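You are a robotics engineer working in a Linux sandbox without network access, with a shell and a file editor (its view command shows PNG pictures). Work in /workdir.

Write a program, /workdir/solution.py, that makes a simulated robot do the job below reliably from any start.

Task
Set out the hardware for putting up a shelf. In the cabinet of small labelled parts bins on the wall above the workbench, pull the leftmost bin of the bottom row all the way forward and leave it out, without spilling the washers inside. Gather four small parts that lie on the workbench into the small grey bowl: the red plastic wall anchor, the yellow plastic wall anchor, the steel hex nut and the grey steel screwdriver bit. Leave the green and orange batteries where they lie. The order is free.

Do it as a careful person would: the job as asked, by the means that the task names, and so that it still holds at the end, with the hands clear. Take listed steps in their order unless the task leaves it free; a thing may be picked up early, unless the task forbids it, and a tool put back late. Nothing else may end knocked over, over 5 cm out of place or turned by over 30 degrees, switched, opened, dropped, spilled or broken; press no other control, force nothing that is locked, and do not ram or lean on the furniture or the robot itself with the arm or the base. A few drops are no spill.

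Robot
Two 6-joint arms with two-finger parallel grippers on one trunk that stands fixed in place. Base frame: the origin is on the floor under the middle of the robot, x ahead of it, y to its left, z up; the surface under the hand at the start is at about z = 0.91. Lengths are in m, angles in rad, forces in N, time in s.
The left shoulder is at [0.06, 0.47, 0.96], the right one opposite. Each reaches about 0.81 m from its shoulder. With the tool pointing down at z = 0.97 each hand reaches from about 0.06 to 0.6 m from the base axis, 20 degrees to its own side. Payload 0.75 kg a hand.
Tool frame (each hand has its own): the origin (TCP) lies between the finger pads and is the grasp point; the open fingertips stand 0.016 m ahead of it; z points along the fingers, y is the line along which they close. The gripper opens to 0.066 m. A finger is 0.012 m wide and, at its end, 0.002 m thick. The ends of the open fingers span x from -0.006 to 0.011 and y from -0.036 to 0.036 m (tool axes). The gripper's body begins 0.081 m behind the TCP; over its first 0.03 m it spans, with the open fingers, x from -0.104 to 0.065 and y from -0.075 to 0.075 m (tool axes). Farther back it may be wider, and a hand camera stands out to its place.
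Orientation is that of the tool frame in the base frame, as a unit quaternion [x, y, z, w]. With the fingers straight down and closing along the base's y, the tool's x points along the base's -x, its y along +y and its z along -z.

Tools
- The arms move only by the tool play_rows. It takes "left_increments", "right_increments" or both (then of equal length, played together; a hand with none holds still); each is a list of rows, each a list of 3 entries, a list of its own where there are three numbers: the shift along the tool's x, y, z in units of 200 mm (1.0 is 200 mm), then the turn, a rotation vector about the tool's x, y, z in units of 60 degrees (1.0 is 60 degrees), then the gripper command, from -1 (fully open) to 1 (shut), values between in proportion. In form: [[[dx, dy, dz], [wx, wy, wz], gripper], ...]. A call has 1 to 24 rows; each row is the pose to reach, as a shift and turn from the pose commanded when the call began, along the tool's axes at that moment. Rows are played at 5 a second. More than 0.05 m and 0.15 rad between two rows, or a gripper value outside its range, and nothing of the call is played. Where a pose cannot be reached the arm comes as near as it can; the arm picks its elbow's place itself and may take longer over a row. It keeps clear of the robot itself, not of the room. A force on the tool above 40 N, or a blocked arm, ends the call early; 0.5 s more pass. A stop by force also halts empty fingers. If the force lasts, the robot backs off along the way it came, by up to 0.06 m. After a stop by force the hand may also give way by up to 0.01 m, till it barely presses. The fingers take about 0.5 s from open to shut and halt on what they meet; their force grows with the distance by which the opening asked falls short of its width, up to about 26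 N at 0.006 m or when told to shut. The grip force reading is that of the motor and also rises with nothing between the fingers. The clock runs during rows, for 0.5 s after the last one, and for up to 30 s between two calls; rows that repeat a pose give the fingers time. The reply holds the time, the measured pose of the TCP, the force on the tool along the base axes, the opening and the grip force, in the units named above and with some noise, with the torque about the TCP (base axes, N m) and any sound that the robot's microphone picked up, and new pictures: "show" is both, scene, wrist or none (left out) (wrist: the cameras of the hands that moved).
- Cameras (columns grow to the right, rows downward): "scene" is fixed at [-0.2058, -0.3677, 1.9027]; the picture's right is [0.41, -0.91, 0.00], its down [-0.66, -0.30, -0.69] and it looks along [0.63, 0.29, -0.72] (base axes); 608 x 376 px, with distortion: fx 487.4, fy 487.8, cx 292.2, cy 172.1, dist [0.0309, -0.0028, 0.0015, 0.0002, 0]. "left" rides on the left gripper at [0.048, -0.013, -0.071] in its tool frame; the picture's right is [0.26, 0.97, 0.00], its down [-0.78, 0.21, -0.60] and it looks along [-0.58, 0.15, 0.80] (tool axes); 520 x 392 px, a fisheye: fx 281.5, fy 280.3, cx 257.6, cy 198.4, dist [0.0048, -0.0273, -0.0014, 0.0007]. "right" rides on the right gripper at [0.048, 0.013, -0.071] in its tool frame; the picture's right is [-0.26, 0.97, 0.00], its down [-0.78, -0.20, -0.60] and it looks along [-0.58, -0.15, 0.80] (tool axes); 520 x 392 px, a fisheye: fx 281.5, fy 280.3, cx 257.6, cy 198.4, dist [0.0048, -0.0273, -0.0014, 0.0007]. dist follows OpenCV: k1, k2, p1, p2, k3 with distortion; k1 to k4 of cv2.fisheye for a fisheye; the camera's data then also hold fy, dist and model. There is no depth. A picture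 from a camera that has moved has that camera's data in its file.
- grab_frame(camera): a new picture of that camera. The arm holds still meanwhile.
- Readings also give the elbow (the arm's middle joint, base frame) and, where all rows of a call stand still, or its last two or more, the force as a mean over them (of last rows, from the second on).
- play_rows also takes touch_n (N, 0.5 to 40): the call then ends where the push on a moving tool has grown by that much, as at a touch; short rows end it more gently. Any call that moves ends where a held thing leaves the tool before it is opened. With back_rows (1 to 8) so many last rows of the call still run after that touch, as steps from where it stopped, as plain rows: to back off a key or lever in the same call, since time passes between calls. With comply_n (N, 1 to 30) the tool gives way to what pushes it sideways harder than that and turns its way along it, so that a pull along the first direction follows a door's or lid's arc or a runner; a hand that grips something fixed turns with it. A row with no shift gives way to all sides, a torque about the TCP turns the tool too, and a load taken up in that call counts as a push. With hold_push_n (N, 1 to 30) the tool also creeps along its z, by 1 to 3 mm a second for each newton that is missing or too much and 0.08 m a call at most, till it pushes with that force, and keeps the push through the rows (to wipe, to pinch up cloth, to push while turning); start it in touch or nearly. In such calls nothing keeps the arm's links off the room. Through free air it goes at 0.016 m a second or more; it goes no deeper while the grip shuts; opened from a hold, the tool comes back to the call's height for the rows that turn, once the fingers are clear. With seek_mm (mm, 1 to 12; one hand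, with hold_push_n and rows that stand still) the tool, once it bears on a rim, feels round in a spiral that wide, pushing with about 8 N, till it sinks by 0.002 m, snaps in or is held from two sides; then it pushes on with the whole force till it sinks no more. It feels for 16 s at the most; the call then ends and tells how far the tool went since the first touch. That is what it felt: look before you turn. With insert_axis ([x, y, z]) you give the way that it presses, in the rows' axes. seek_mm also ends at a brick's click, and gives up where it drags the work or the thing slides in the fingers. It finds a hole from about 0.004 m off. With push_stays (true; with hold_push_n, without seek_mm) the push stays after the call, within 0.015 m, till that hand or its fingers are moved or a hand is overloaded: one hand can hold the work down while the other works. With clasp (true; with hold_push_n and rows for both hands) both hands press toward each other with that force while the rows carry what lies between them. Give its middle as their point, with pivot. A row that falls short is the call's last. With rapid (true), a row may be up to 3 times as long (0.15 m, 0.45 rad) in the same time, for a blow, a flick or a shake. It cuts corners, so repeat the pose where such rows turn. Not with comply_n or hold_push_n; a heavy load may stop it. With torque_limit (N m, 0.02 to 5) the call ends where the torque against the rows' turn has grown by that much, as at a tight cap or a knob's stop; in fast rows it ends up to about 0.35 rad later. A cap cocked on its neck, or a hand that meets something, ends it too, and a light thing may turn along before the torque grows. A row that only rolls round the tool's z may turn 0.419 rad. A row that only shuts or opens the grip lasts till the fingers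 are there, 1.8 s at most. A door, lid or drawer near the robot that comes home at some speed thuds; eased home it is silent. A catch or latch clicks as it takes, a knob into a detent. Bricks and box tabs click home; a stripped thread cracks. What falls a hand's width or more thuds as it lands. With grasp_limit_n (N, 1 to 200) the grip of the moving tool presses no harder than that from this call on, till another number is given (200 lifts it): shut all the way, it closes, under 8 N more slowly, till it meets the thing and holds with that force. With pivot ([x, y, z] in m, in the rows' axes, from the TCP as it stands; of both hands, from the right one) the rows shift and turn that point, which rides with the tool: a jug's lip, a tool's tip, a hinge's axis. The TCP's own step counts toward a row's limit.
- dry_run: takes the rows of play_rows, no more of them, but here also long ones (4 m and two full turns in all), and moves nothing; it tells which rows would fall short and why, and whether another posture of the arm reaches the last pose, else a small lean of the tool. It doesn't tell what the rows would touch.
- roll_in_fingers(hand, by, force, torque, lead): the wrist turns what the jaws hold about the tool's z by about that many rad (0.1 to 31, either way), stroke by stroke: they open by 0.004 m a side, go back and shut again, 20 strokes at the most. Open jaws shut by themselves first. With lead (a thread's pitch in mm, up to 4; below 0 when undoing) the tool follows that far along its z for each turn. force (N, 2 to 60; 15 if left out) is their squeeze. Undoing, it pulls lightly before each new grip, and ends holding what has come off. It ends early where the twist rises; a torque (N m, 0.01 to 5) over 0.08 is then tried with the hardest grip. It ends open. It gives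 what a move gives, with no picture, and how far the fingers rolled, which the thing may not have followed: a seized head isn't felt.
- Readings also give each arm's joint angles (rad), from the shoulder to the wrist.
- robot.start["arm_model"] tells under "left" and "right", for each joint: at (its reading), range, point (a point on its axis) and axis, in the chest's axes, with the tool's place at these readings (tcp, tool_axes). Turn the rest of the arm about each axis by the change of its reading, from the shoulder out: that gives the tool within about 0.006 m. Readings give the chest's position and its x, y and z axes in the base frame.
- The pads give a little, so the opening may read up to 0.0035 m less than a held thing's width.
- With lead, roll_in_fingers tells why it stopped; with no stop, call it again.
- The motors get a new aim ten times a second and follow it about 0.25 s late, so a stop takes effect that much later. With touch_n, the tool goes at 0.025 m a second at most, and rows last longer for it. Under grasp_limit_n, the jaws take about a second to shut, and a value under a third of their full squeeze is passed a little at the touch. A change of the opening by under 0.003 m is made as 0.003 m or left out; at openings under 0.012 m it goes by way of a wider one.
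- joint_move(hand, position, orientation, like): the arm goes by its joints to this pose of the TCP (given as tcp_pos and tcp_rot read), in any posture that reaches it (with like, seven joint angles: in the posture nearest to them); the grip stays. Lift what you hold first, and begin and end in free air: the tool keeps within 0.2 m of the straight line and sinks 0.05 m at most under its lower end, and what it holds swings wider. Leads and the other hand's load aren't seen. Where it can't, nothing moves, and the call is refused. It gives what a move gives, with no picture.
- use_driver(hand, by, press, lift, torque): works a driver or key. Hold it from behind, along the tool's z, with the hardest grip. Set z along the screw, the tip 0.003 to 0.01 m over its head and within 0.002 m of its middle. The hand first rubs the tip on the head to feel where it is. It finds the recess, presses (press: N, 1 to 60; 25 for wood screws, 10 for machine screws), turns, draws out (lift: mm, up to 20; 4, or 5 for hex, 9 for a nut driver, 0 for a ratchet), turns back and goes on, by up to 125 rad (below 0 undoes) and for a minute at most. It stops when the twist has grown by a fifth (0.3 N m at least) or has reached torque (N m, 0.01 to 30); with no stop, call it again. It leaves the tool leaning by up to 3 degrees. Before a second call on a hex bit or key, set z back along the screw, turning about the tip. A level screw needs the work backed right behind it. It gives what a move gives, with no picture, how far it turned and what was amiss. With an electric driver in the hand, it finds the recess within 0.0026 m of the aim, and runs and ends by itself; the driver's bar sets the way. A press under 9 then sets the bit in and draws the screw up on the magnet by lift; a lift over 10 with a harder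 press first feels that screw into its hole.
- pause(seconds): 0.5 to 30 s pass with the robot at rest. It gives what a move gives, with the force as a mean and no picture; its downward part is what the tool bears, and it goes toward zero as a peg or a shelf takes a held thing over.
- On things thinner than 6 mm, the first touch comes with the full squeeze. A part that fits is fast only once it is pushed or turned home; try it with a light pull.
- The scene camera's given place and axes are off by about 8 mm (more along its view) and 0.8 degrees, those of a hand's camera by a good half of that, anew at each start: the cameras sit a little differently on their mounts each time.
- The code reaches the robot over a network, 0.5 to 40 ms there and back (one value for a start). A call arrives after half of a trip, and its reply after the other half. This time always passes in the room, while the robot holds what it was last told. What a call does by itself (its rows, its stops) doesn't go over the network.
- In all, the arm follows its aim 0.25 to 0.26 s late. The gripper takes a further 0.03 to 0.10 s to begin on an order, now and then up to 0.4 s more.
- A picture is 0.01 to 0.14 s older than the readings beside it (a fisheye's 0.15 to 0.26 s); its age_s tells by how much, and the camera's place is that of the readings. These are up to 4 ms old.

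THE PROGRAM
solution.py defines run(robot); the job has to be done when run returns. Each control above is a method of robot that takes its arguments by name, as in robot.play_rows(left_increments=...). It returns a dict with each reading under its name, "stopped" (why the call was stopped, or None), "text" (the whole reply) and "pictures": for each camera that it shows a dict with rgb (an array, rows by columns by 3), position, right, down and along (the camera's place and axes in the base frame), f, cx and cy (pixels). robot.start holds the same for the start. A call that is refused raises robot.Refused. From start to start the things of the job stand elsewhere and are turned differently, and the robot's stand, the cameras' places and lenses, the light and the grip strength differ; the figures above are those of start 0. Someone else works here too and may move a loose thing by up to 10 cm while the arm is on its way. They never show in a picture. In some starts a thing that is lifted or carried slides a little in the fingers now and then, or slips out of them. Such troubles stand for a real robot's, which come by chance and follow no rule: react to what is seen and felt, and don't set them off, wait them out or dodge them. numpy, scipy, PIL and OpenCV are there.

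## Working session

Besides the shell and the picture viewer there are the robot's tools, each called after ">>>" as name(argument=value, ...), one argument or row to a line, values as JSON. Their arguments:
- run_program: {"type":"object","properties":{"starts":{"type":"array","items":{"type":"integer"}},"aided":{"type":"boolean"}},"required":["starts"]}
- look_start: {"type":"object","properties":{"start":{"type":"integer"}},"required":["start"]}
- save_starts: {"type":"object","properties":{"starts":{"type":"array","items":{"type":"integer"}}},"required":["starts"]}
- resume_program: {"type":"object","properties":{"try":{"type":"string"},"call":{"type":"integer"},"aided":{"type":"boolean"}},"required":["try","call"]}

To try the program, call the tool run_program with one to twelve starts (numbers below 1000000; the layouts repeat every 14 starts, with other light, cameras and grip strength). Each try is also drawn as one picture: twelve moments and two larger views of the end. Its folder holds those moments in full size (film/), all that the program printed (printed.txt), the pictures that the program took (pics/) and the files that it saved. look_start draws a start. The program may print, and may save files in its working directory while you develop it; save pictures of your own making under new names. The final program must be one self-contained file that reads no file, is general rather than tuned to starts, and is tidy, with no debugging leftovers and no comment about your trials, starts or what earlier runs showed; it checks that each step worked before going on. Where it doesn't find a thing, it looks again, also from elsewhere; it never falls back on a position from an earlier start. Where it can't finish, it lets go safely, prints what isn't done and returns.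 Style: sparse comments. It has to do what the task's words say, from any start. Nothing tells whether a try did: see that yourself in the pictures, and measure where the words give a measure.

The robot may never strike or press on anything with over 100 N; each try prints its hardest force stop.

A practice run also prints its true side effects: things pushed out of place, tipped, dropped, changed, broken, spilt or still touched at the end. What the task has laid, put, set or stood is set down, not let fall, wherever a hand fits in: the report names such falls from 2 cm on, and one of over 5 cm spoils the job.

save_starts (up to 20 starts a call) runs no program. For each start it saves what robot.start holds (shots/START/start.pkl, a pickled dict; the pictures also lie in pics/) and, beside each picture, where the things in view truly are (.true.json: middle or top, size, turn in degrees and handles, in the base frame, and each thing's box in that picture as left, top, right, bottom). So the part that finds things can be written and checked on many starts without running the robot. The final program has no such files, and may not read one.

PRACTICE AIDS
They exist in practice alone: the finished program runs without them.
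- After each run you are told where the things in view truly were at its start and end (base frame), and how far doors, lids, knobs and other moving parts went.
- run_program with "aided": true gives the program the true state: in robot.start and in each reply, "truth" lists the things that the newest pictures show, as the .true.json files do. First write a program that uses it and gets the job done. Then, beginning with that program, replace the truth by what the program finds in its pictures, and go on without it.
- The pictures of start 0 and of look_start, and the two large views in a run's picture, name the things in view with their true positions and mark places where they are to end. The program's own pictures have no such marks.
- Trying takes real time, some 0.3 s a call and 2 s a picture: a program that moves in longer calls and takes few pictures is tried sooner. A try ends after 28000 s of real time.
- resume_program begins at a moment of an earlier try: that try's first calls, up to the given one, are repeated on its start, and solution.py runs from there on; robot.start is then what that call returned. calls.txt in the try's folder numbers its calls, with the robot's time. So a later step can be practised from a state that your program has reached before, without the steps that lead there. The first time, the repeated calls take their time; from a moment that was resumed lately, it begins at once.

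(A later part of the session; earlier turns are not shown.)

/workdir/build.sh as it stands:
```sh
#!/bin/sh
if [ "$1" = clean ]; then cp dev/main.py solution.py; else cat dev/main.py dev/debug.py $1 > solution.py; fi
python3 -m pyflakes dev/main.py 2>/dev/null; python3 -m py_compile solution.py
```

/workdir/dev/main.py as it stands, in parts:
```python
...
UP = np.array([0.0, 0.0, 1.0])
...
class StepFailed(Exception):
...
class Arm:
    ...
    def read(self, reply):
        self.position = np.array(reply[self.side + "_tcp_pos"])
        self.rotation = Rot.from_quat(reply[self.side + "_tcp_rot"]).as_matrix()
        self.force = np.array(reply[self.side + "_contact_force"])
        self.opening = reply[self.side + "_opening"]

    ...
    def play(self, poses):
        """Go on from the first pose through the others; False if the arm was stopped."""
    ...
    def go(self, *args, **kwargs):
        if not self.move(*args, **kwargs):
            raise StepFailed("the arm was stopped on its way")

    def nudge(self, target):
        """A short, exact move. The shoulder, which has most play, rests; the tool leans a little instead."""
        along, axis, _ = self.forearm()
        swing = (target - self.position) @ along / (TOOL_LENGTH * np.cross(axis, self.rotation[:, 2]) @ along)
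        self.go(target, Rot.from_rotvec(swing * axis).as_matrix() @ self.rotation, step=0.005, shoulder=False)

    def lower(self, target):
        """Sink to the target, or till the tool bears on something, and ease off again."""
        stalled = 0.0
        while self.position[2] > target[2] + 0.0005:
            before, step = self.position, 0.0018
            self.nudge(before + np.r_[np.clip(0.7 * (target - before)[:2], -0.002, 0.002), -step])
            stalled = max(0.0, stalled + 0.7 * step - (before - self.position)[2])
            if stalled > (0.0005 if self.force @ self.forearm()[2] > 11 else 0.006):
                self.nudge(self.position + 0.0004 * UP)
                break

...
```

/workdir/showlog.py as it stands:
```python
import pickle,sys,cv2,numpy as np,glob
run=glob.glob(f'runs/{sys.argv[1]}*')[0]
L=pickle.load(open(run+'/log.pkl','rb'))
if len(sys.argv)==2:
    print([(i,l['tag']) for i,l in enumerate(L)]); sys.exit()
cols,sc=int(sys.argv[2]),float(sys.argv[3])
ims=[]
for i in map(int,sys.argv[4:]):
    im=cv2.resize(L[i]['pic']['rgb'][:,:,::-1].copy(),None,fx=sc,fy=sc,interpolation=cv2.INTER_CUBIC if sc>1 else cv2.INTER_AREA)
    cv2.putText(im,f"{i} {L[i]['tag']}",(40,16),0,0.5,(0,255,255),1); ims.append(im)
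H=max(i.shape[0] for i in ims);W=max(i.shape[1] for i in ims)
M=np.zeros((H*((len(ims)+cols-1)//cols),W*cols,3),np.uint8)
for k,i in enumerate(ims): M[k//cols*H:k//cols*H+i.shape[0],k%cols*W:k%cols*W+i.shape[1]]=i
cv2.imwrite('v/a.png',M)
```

```bash
cd /workdir && grep -v "fit_edges" runs/014_start139/log.txt | awk '/hover/{f=1} f' | cut -c1-250 | sed -n 1,66p
```

```text
19 r hover<fetch t36 [ 262.1 -314.5 1051.8] e [-4.1 -3.3  1.8] L [ 1 -1 -1] lean 1 d389 F [-1 -1  7] 0.0661 
20 PIC 8 hover<fetch 
    find_bowl 0.57 [ 375.  -163.5]
    find_parts hex nut 0.71 [ 355.4 -288.7] 23
21 r pick<fetch t39 [ 359.3 -284.6 1008.6] e [ 0.3  2.5 -2.4] L [-1 -1  1] lean 0 d432 F [-10   0  -5] 0.036 
22 r pick<fetch t40 [ 359.9 -286.8  976.1] e [0.9 0.3 0.1] L [-1 -1 -1] lean 0 d413 F [-1  0  6] 0.036 
23 PIC 9 sight<pick 
    find_parts hex nut 1.00 [ 357.2 -286.8] 24
24 r pick<fetch t42 [ 361.4 -285.   949.3] e [ 0.5  0.2 -0.7] L [ 1 -1 -1] lean 0 d401 F [-2 -1  6] 0.036 
25 PIC 10 sight<pick 
    find_parts hex nut 1.00 [ 358.1 -287.3] 24
26 r pick<fetch t44 [ 361.1 -286.5  939.5] e [-0.6 -0.8 -0.5] L [-1  0 -1] lean 1 d393 F [7 0 5] 0.036 
27 r pick<fetch t45 [ 361.3 -285.   934.6] e [-0.4  0.7  0.6] L [ 1  0 -1] lean 2 d389 F [5 0 6] 0.036 
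28 r lower<pick t45 [ 360.6 -286.4  931. ] e [-1.  -0.9 -1.8] L [-1  0 -1] lean 2 d385 F [8 0 5] 0.036 
29 r lower<pick t46 [ 362.2 -286.2  929.4] e [ 0.8 -0.3  0.2] L [-1  0 -1] lean 3 d384 F [ 9 -1  6] 0.036 
30 r lower<pick t47 [ 362.2 -284.6  928.5] e [0.3 1.2 0.9] L [ 1  0 -1] lean 3 d383 F [6 0 6] 0.036 
31 r lower<pick t48 [ 361.9 -284.8  927. ] e [0.  0.6 0.3] L [-1  0 -1] lean 3 d382 F [5 0 7] 0.036 
32 r lower<pick t48 [ 362.1 -284.8  926.9] e [0.3 0.6 1.7] L [-1  0 -1] lean 3 d381 F [ 3  0 12] 0.036 
33 r lower<pick t50 [ 364.4 -284.   929. ] e [2.3 0.8 1.7] L [-1  0  1] lean 4 d383 F [-7  0 -7] 0.036 
34 PIC 11 sight<pick 
    find_parts hex nut 0.94 [ 359.1 -287.3] 23
35 r grip<pick t51 [ 365.5 -283.9  929.1] e [3.4 0.9 1.8] L [-1  0  1] lean 4 d383 F [-1  1  2] 0.0 
36 r grip<pick t52 [ 365.7 -284.1  929.2] e [3.6 0.7 1.9] L [-1  0  1] lean 4 d383 F [-2 -1 -2] 0.036 
PRINT hex nut: the grasp missed
37 r rise<recover t55 [ 363.7 -285.4 1010.8] e [-2.  -1.3 -4.2] L [-1  1  1] lean 4 d424 F [ 3 -1 -8] 0.036 
38 r hover<fetch t56 [ 356.6 -286.9 1051.2] e [1.2 1.8 1.2] L [ 1 -1  1] lean 0 d454 F [-12  -1  -7] 0.0661 
39 PIC 12 hover<fetch 
    find_bowl 0.42 [ 378.2 -159.4]
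    find_parts hex nut 1.00 [ 324.9 -297.4] -3
40 r pick<fetch t58 [ 325.2 -296.7 1011.8] e [-1.9 -2.6  0.8] L [ 1  1 -1] lean 1 d407 F [13 -1  6] 0.036 
41 r pick<fetch t60 [ 327.1 -293.7  977.5] e [0.  0.4 1.5] L [ 1 -1 -1] lean 0 d387 F [-2 -2  6] 0.036 
42 PIC 13 sight<pick 
    find_parts hex nut 1.00 [ 327.  -299.5] -5
43 r pick<fetch t62 [ 329.3 -296.   948.8] e [ 0.1  0.2 -1.2] L [-1 -1 -1] lean 0 d372 F [-2  1  7] 0.036 
44 PIC 14 sight<pick 
    find_parts hex nut 1.00 [ 328.  -299.8] -5
45 r pick<fetch t63 [ 330.1 -297.7  939.3] e [-0.1 -1.2 -0.7] L [-1  0 -1] lean 1 d364 F [4 1 7] 0.036 
46 r pick<fetch t64 [ 329.4 -296.   933.3] e [-0.8  0.5 -0.7] L [ 1  0 -1] lean 2 d359 F [6 0 6] 0.036 
47 r lower<pick t65 [ 330.2 -296.8  932.6] e [ 0.3 -0.5  1.1] L [-1  0 -1] lean 2 d357 F [4 1 5] 0.036 
48 r lower<pick t66 [ 330.5 -296.7  930.3] e [ 0.3 -0.1 -0.5] L [ 1  0 -1] lean 3 d355 F [ 5 -1  6] 0.036 
49 r lower<pick t66 [ 329.8 -296.7  928.9] e [-0.5 -0.2  0.4] L [ 1  0 -1] lean 3 d354 F [ 4 -2  6] 0.036 
50 r lower<pick t67 [ 330.2 -296.2  927.6] e [0.1 0.3 0.5] L [ 1  0 -1] lean 3 d353 F [ 4  0 11] 0.036 
51 r lower<pick t68 [ 330.3 -296.2  927.6] e [0.1 0.2 1.8] L [ 1  0 -1] lean 3 d353 F [ 1  0 13] 0.036 
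52 r lower<pick t69 [ 331.7 -295.   928.1] e [1.4 1.2 0.1] L [1 0 1] lean 4 d353 F [-5  0 -3] 0.036 
53 PIC 15 sight<pick 
    find_parts hex nut 0.92 [ 328.7 -299.6] -12
54 r grip<pick t71 [ 332.2 -295.1  928.3] e [1.9 1.1 0.3] L [1 0 1] lean 4 d353 F [-4 -1 -3] 0.0206 
55 r rise<pick t73 [ 333.5 -294.4 1009.8] e [ 1.3  0.7 -5.2] L [1 1 1] lean 3 d400 F [ 4  0 -8] 0.0206 
PRINT fault: bowl [ 0.3935 -0.0605]
56 r put_in_bowl<_f_put t76 [ 400.   -66.2 1011.7] e [-0.2 -1.2 -3.3] L [ 1 -1  1] lean 2 d579 F [-24   0  -5] 0.0206 
57 PIC 16 put_in_bowl<_f_put 
    find_bowl 0.47 [ 371.6 -158. ]
58 r put_in_bowl<_f_put t78 [ 390.9 -109.4 1015.6] e [10.8 51.4  0.6] L [ 0 -1  0] lean 1 d550 F [12 -1  4] 0.0 STOP stopped in row 4 (right hand): the held thing left the tool; the commanded pose is now the measured one
PRINT hex nut: the arm was stopped on its way
59 r hover<fetch t80 [ 390.7 -108.8 1057.6] e [-0.2  0.6  7.6] L [-1 -1  1] lean 2 d568 F [-25   0  -5] 0.0658 
60 PIC 17 hover<fetch 
    find_bowl 0.64 [ 371.3 -159.4]
61 r hover<fetch t82 [ 499.9 -253.3 1047.1] e [ 1.6 -2.9 -2.9] L [-1 -1  1] lean 1 d566 F [-23   0  -6] 0.0658 
62 PIC 18 hover<fetch 
    find_bowl 0.36 [ 374.6 -154.6]
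63 r hover<fetch t87 [ 270.     8.6 1047.7] e [-4.4  2.8 -2.3] L [ 1 -1  1] lean 10 d565 F [-22   0  -6] 0.0658 
64 PIC 19 hover<fetch 
    find_bowl 0.28 [ 362.3 -158.1]
    find_parts red anchor 0.94 [366.6 -12.9] -5
65 r pick<fetch t92 [ 370.3  -14.2 1010.7] e [ 0.4 -0.3 -1.3] L [-1 -1  1] lean 11 d568 F [-20  -1  -3] 0.0252 
66 r pick<fetch t93 [372.4 -12.6 976.1] e [ 2.5  1.3 -0.9] L [ 1 -1  1] lean 4 d581 F [-28   0  -5] 0.0252 
```

```bash
cd /workdir && grep -v "fit_edges\|lower<" runs/014_start132/log.txt | awk '/slipped/{f=1} f' | cut -c1-250 | sed -n 1,75p | sed 's/ e \[.*\] L \[.*\] lean/ lean/'
```

```text
PRINT red anchor: it slipped from the fingers
151 r hover<fetch t199 [ 369.2 -115.7 1047.8] lean 0 d552 F [-21   0  -6] 0.066 
152 PIC 31 hover<fetch 
    find_bowl 0.75 [ 361.3 -118.2]
153 r park<fetch t204 [ 295.7 -474.1 1157. ] lean 1 d462 F [-1  1 -7] 0.066 
154 l handover_spot<fetch t208 [ 329.8   20.2 1070.3] lean 14 d566 F [-26   1  -6] 0.0207 
155 PIC 32 handover_spot<fetch 
    find_bowl 0.64 [362.6 -98.3]
156 l hover<fetch t211 [ 438.6   31.3 1047.9] lean 24 d566 F [-26   0  -5] 0.066 
157 PIC 33 hover<fetch 
    find_bowl 0.69 [366.9 -94.4]
158 l park<survey t216 [ 300.5  472.9 1152.3] lean 2 d460 F [-3 -1 -9] 0.066 
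159 r look_from<survey t217 [ 298.8 -430.2 1141.2] lean 0 d452 F [ 3 -1  6] 0.066 
160 PIC 34 look_from<survey 
161 r look_from<survey t219 [ 290.1 -309.3 1138.1] lean 0 d471 F [-12  -1  -6] 0.066 
162 PIC 35 look_from<survey 
163 r look_from<survey t221 [ 293.5 -189.1 1138. ] lean 1 d526 F [-17   0  -7] 0.066 
164 PIC 36 look_from<survey 
165 r look_from<survey t223 [ 287.5  -79.1 1137.1] lean 8 d567 F [-21   0  -4] 0.066 
166 PIC 37 look_from<survey 
167 r park<look_from t227 [ 302.3 -471.1 1154.8] lean 2 d464 F [-12   1  -8] 0.066 
168 l look_from<survey t228 [ 296.7  430.5 1142.1] lean 0 d452 F [5 0 7] 0.066 
169 PIC 38 look_from<survey 
170 l look_from<survey t230 [ 290.4  314.3 1137.6] lean 1 d470 F [-14   0  -7] 0.066 
171 PIC 39 look_from<survey 
172 l look_from<survey t232 [ 293.4  184.8 1140.7] lean 1 d529 F [-20   1  -8] 0.066 
173 PIC 40 look_from<survey 
174 l look_from<survey t233 [ 287.5   80.9 1137.3] lean 8 d566 F [-24   0  -6] 0.066 
175 PIC 41 look_from<survey 
176 l park<look_from t237 [ 302.7  467.8 1154.4] lean 2 d463 F [-14   0  -9] 0.066 
    find_bowl 0.56 [ 358.2 -116.6]
    find_bowl 0.75 [ 358.  -118.9]
    find_bowl 0.89 [ 358.5 -118.7]
    find_parts red anchor 0.96 [324.8  24.8] -4
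    find_parts red anchor 0.96 [325.4  23.3] -4
    find_parts red anchor 0.93 [331.1  45.7] -7
    find_parts red anchor 0.94 [334.6  42.3] -7
    find_parts yellow anchor 0.86 [374.7 118.2] 50
    find_parts yellow anchor 0.94 [381.8 115.8] 47
    find_parts yellow anchor 0.99 [386.3 113.7] 47
177 r hover<fetch t253 [ 326.2   21.6 1035.9] lean 18 d563 F [-22   0  -5] 0.066 
178 PIC 42 hover<fetch 
    find_bowl 0.26 [ 361.8 -114.2]
    find_parts red anchor 0.93 [329.2  24.6] -5
179 r pick<fetch t256 [ 332.7   25.2 1012.5] lean 15 d569 F [-23   0  -5] 0.0246 
180 r pick<fetch t257 [332.2  23.1 977.2] lean 8 d578 F [-27  -1  -6] 0.0246 
181 PIC 43 sight<pick 
    find_parts red anchor 0.98 [330.9  23.3] -5
182 r pick<fetch t260 [333.1  21.3 954.3] lean 8 d569 F [28  1  4] 0.0246 
183 PIC 44 sight<pick 
    find_parts red anchor 0.98 [331.6  23.6] -6
184 r pick<fetch t262 [334.6  20.7 942. ] lean 8 d564 F [14  1  5] 0.0246 
185 r pick<fetch t262 [334.8  21.9 935.7] lean 9 d562 F [14 -1  5] 0.0246 
193 PIC 45 sight<pick 
    find_parts red anchor 0.92 [332.2  23.6] -5
194 r grip<pick t270 [336.5  23.3 933.7] lean 10 d559 F [-6  0 -1] 0.0 
195 r grip<pick t272 [335.6  23.2 934.3] lean 10 d560 F [4 1 1] 0.0249 
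PRINT red anchor: the grasp missed
196 r rise<recover t274 [ 334.2   21.3 1006.6] lean 16 d562 F [ 4  1 -7] 0.0249 
197 r hover<fetch t276 [ 330.4   25.7 1050.8] lean 20 d570 F [ 4  1 -5] 0.0657 
198 PIC 46 hover<fetch 
    find_parts red anchor 0.91 [329.3  28.1] -3
199 r pick<fetch t280 [ 332.9   25.6 1008.4] lean 15 d566 F [5 1 5] 0.0258 
200 r pick<fetch t282 [332.6  28.  979.7] lean 9 d581 F [-28  -1  -5] 0.0258 
201 PIC 47 sight<pick 
    find_parts red anchor 0.99 [330.8  27.1] -4
202 r pick<fetch t284 [331.8  26.3 956. ] lean 8 d572 F [28  0  4] 0.0258 
203 PIC 48 sight<pick 
    find_parts red anchor 0.99 [331.9  27.2] -4
204 r pick<fetch t286 [335.   26.  946.8] lean 9 d569 F [-1  1  3] 0.0258 
205 r pick<fetch t287 [335.   24.7 934.4] lean 8 d565 F [10  1  6] 0.0258 
211 PIC 49 sight<pick 
    find_parts red anchor 0.94 [332.1  27.3] -4
212 r grip<pick t293 [334.2  28.4 934.9] lean 10 d563 F [-5 -1  1] 0.0 
213 r grip<pick t295 [334.2  28.2 936.3] lean 10 d564 F [-11   0  -3] 0.0249 
```

```bash
cd /workdir && grep -E "^(18[5-9]|19[0-4]|20[5-9]|21[0-2]) " runs/014_start132/log.txt | cut -c1-130; echo; grep -v "fit_edges\|lower<" runs/014_start132/log.txt | awk '/^213 /{f=1} f' | cut -c1-250 | sed -n 1,42p | sed 's/ e \[.*\] L \[.*\] lean/ lean/' | tail -28; grep -l "left the tool" runs/*/log.txt; python3 showlog.py 014_start132 3 0.8 45 49 53;  mv v/a.png v/b.png; python3 showlog.py 014_start139 3 0.8 11 12 15; python3 -c "
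import cv2,numpy as np; cv2.imwrite('v/a.png', np.vstack([cv2.imread('v/b.png'), cv2.imread('v/a.png')]))"
```

```text
185 r pick<fetch t262 [334.8  21.9 935.7] e [ 0.4 -0.1 -0.3] L [ 1  0 -1] lean 9 d562 F [14 -1  5] 0.0246 
186 r lower<pick t263 [334.4  21.8 933.2] e [-0.1 -0.2 -0.7] L [ 1  0 -1] lean 9 d561 F [15 -1  6] 0.0246 
187 r lower<pick t264 [334.3  22.5 933.2] e [-0.1  0.6  1.8] L [ 1  0 -1] lean 9 d561 F [11  0  5] 0.0246 
188 r lower<pick t265 [334.   22.4 931.4] e [-0.4  0.3  0. ] L [ 1  0 -1] lean 9 d560 F [14 -1  6] 0.0246 
189 r lower<pick t265 [334.1  22.4 929.9] e [-0.2  0.3  0.3] L [-1  0 -1] lean 9 d560 F [13  1  5] 0.0246 
190 r lower<pick t266 [333.8  22.3 928. ] e [-0.5  0.2 -0.1] L [-1  0 -1] lean 9 d559 F [14  0  7] 0.0246 
191 r lower<pick t267 [333.9  22.4 927.9] e [-0.3  0.3  1.7] L [-1  0 -1] lean 9 d559 F [18  2 11] 0.0249 
192 r lower<pick t268 [335.2  23.4 930.6] e [1.3 1.  2.3] L [-1  0  1] lean 9 d559 F [-15   1  -6] 0.0246 
193 PIC 45 sight<pick 
194 r grip<pick t270 [336.5  23.3 933.7] e [2.6 0.9 5.4] L [-1  0  1] lean 10 d559 F [-6  0 -1] 0.0 
205 r pick<fetch t287 [335.   24.7 934.4] e [ 0.4 -1.  -1.6] L [-1  0 -1] lean 8 d565 F [10  1  6] 0.0258 
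206 r lower<pick t288 [335.2  24.7 930.9] e [ 0.4 -0.7 -1.7] L [ 1  0 -1] lean 9 d563 F [11 -1  6] 0.0258 
207 r lower<pick t288 [334.7  25.2 930.7] e [-0.1 -0.2  1.6] L [ 1  0 -1] lean 9 d563 F [5 0 4] 0.0258 
208 r lower<pick t289 [335.   26.5 930. ] e [0.3 0.9 1.1] L [ 1  0 -1] lean 9 d563 F [ 9 -1  5] 0.0258 
209 r lower<pick t290 [334.9  26.4 928.1] e [ 0.1  0.4 -0.1] L [ 1  0 -1] lean 9 d562 F [20  0 13] 0.0258 
210 r lower<pick t291 [334.8  27.  930.9] e [-0.1  0.6  2.4] L [1 0 1] lean 9 d563 F [-21  -1  -6] 0.0258 
211 PIC 49 sight<pick 
212 r grip<pick t293 [334.2  28.4 934.9] e [-0.7  2.   6.4] L [1 0 1] lean 10 d563 F [-5 -1  1] 0.0 

223 r pick<fetch t311 [334.3  25.8 945.1] lean 9 d569 F [12  1  5] 0.0249 
224 r pick<fetch t312 [334.4  25.6 936.7] lean 9 d566 F [11  0  6] 0.0249 
232 PIC 53 sight<pick 
    find_parts red anchor 0.87 [331.8  27.3] -2
233 r grip<pick t319 [335.1  26.8 928.4] lean 9 d562 F [-18  -1  -2] 0.0075 
234 r rise<pick t321 [ 334.6   27.4 1009.1] lean 17 d565 F [-1  0 -8] 0.0075 
PRINT fault: bowl [ 0.355  -0.0144]
235 r put_in_bowl<_f_put t324 [ 359.4  -20.  1012.8] lean 5 d581 F [-28   1  -5] 0.0075 
236 PIC 54 put_in_bowl<_f_put 
    find_bowl 0.45 [ 362.1 -117.1]
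237 r put_in_bowl<_f_put t327 [ 368.2 -119.  1018.5] lean 0 d534 F [-5  0 -2] 0.0 STOP stopped in row 6 (right hand): the held thing left the tool; the commanded pose is now the measured one
PRINT red anchor: the arm was stopped on its way
238 r hover<fetch t328 [ 368.3 -119.3 1055.1] lean 1 d551 F [-21  -1  -6] 0.066 
239 PIC 55 hover<fetch 
    find_bowl 0.77 [ 360.7 -118.4]
240 r park<fetch t332 [ 300.  -473.3 1157.7] lean 1 d465 F [-1  0 -7] 0.066 
241 l handover_spot<fetch t337 [ 330.4   21.4 1065.8] lean 13 d564 F [-26   1  -8] 0.066 
242 PIC 56 handover_spot<fetch 
    find_bowl 0.70 [363.  -98.7]
243 l hover<fetch t340 [ 387.2  112.5 1052. ] lean 0 d565 F [-27   0  -8] 0.066 
244 PIC 57 hover<fetch 
    find_parts yellow anchor 1.00 [384.  110.6] 48
245 l pick<fetch t344 [ 379.9  108.8 1014.8] lean 0 d546 F [24  0  6] 0.0246 
246 l pick<fetch t346 [381.5 107.1 973. ] lean 0 d531 F [ 4 -1  7] 0.0246 
247 PIC 58 sight<pick 
    find_parts yellow anchor 0.99 [383.  106.3] 47
248 l pick<fetch t348 [381.9 103.9 949.6] lean 0 d522 F [5 0 8] 0.0246 
249 PIC 59 sight<pick 
runs/014_start132/log.txt
runs/014_start139/log.txt
```

View /workdir/v/a.png

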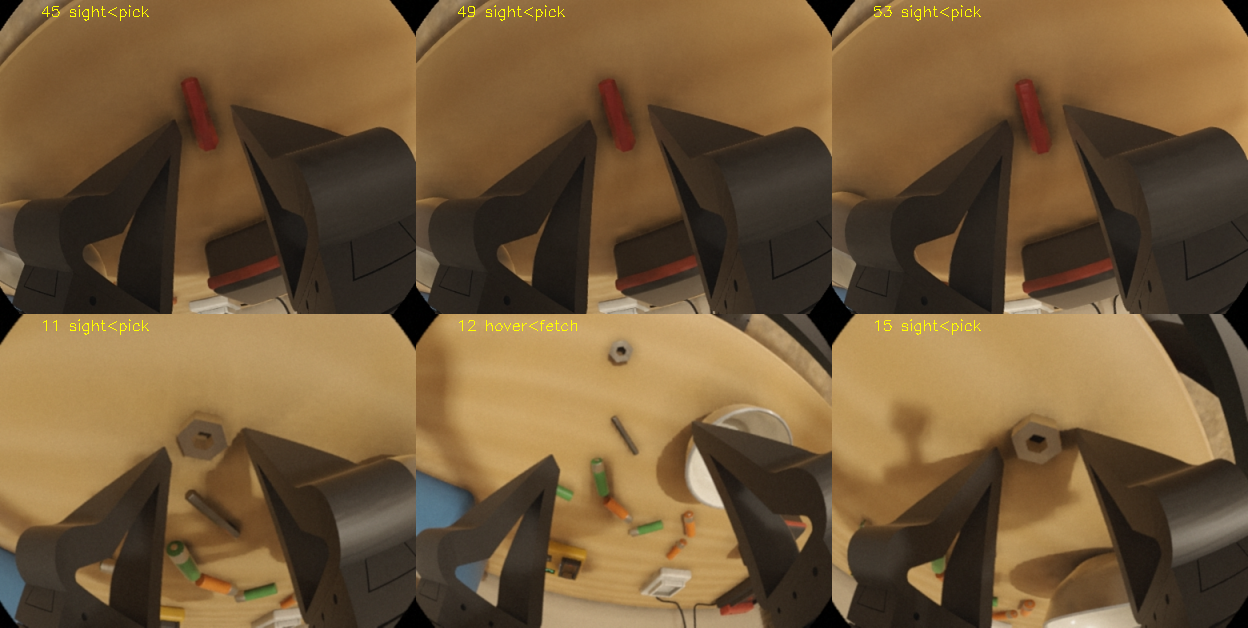

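```bash
cd /workdir && python3 - <<'E'
s=open('dev/main.py').read()
def rep(a,b,n=1):
    global s
    assert s.count(a)>=1, a
    assert n==0 or s.count(a)==n, (a, s.count(a))
    s=s.replace(a,b)
rep('''                self.nudge(self.position + 0.0004 * UP)
''','''                self.play([(self.position + rise * UP, self.rotation) for rise in (0, stalled + 0.001)])
''')
rep('''"""Sink to the target, or till the tool bears on something, and ease off again."""''','''"""Sink to the target, or till the tool bears on something; then take back the push."""''')
rep('''            raise StepFailed("the arm was stopped on its way")''','''            raise StepFailed("the move was cut short")''')
open('dev/main.py','w').write(s)
E
./build.sh
```

```text
(no output)
```

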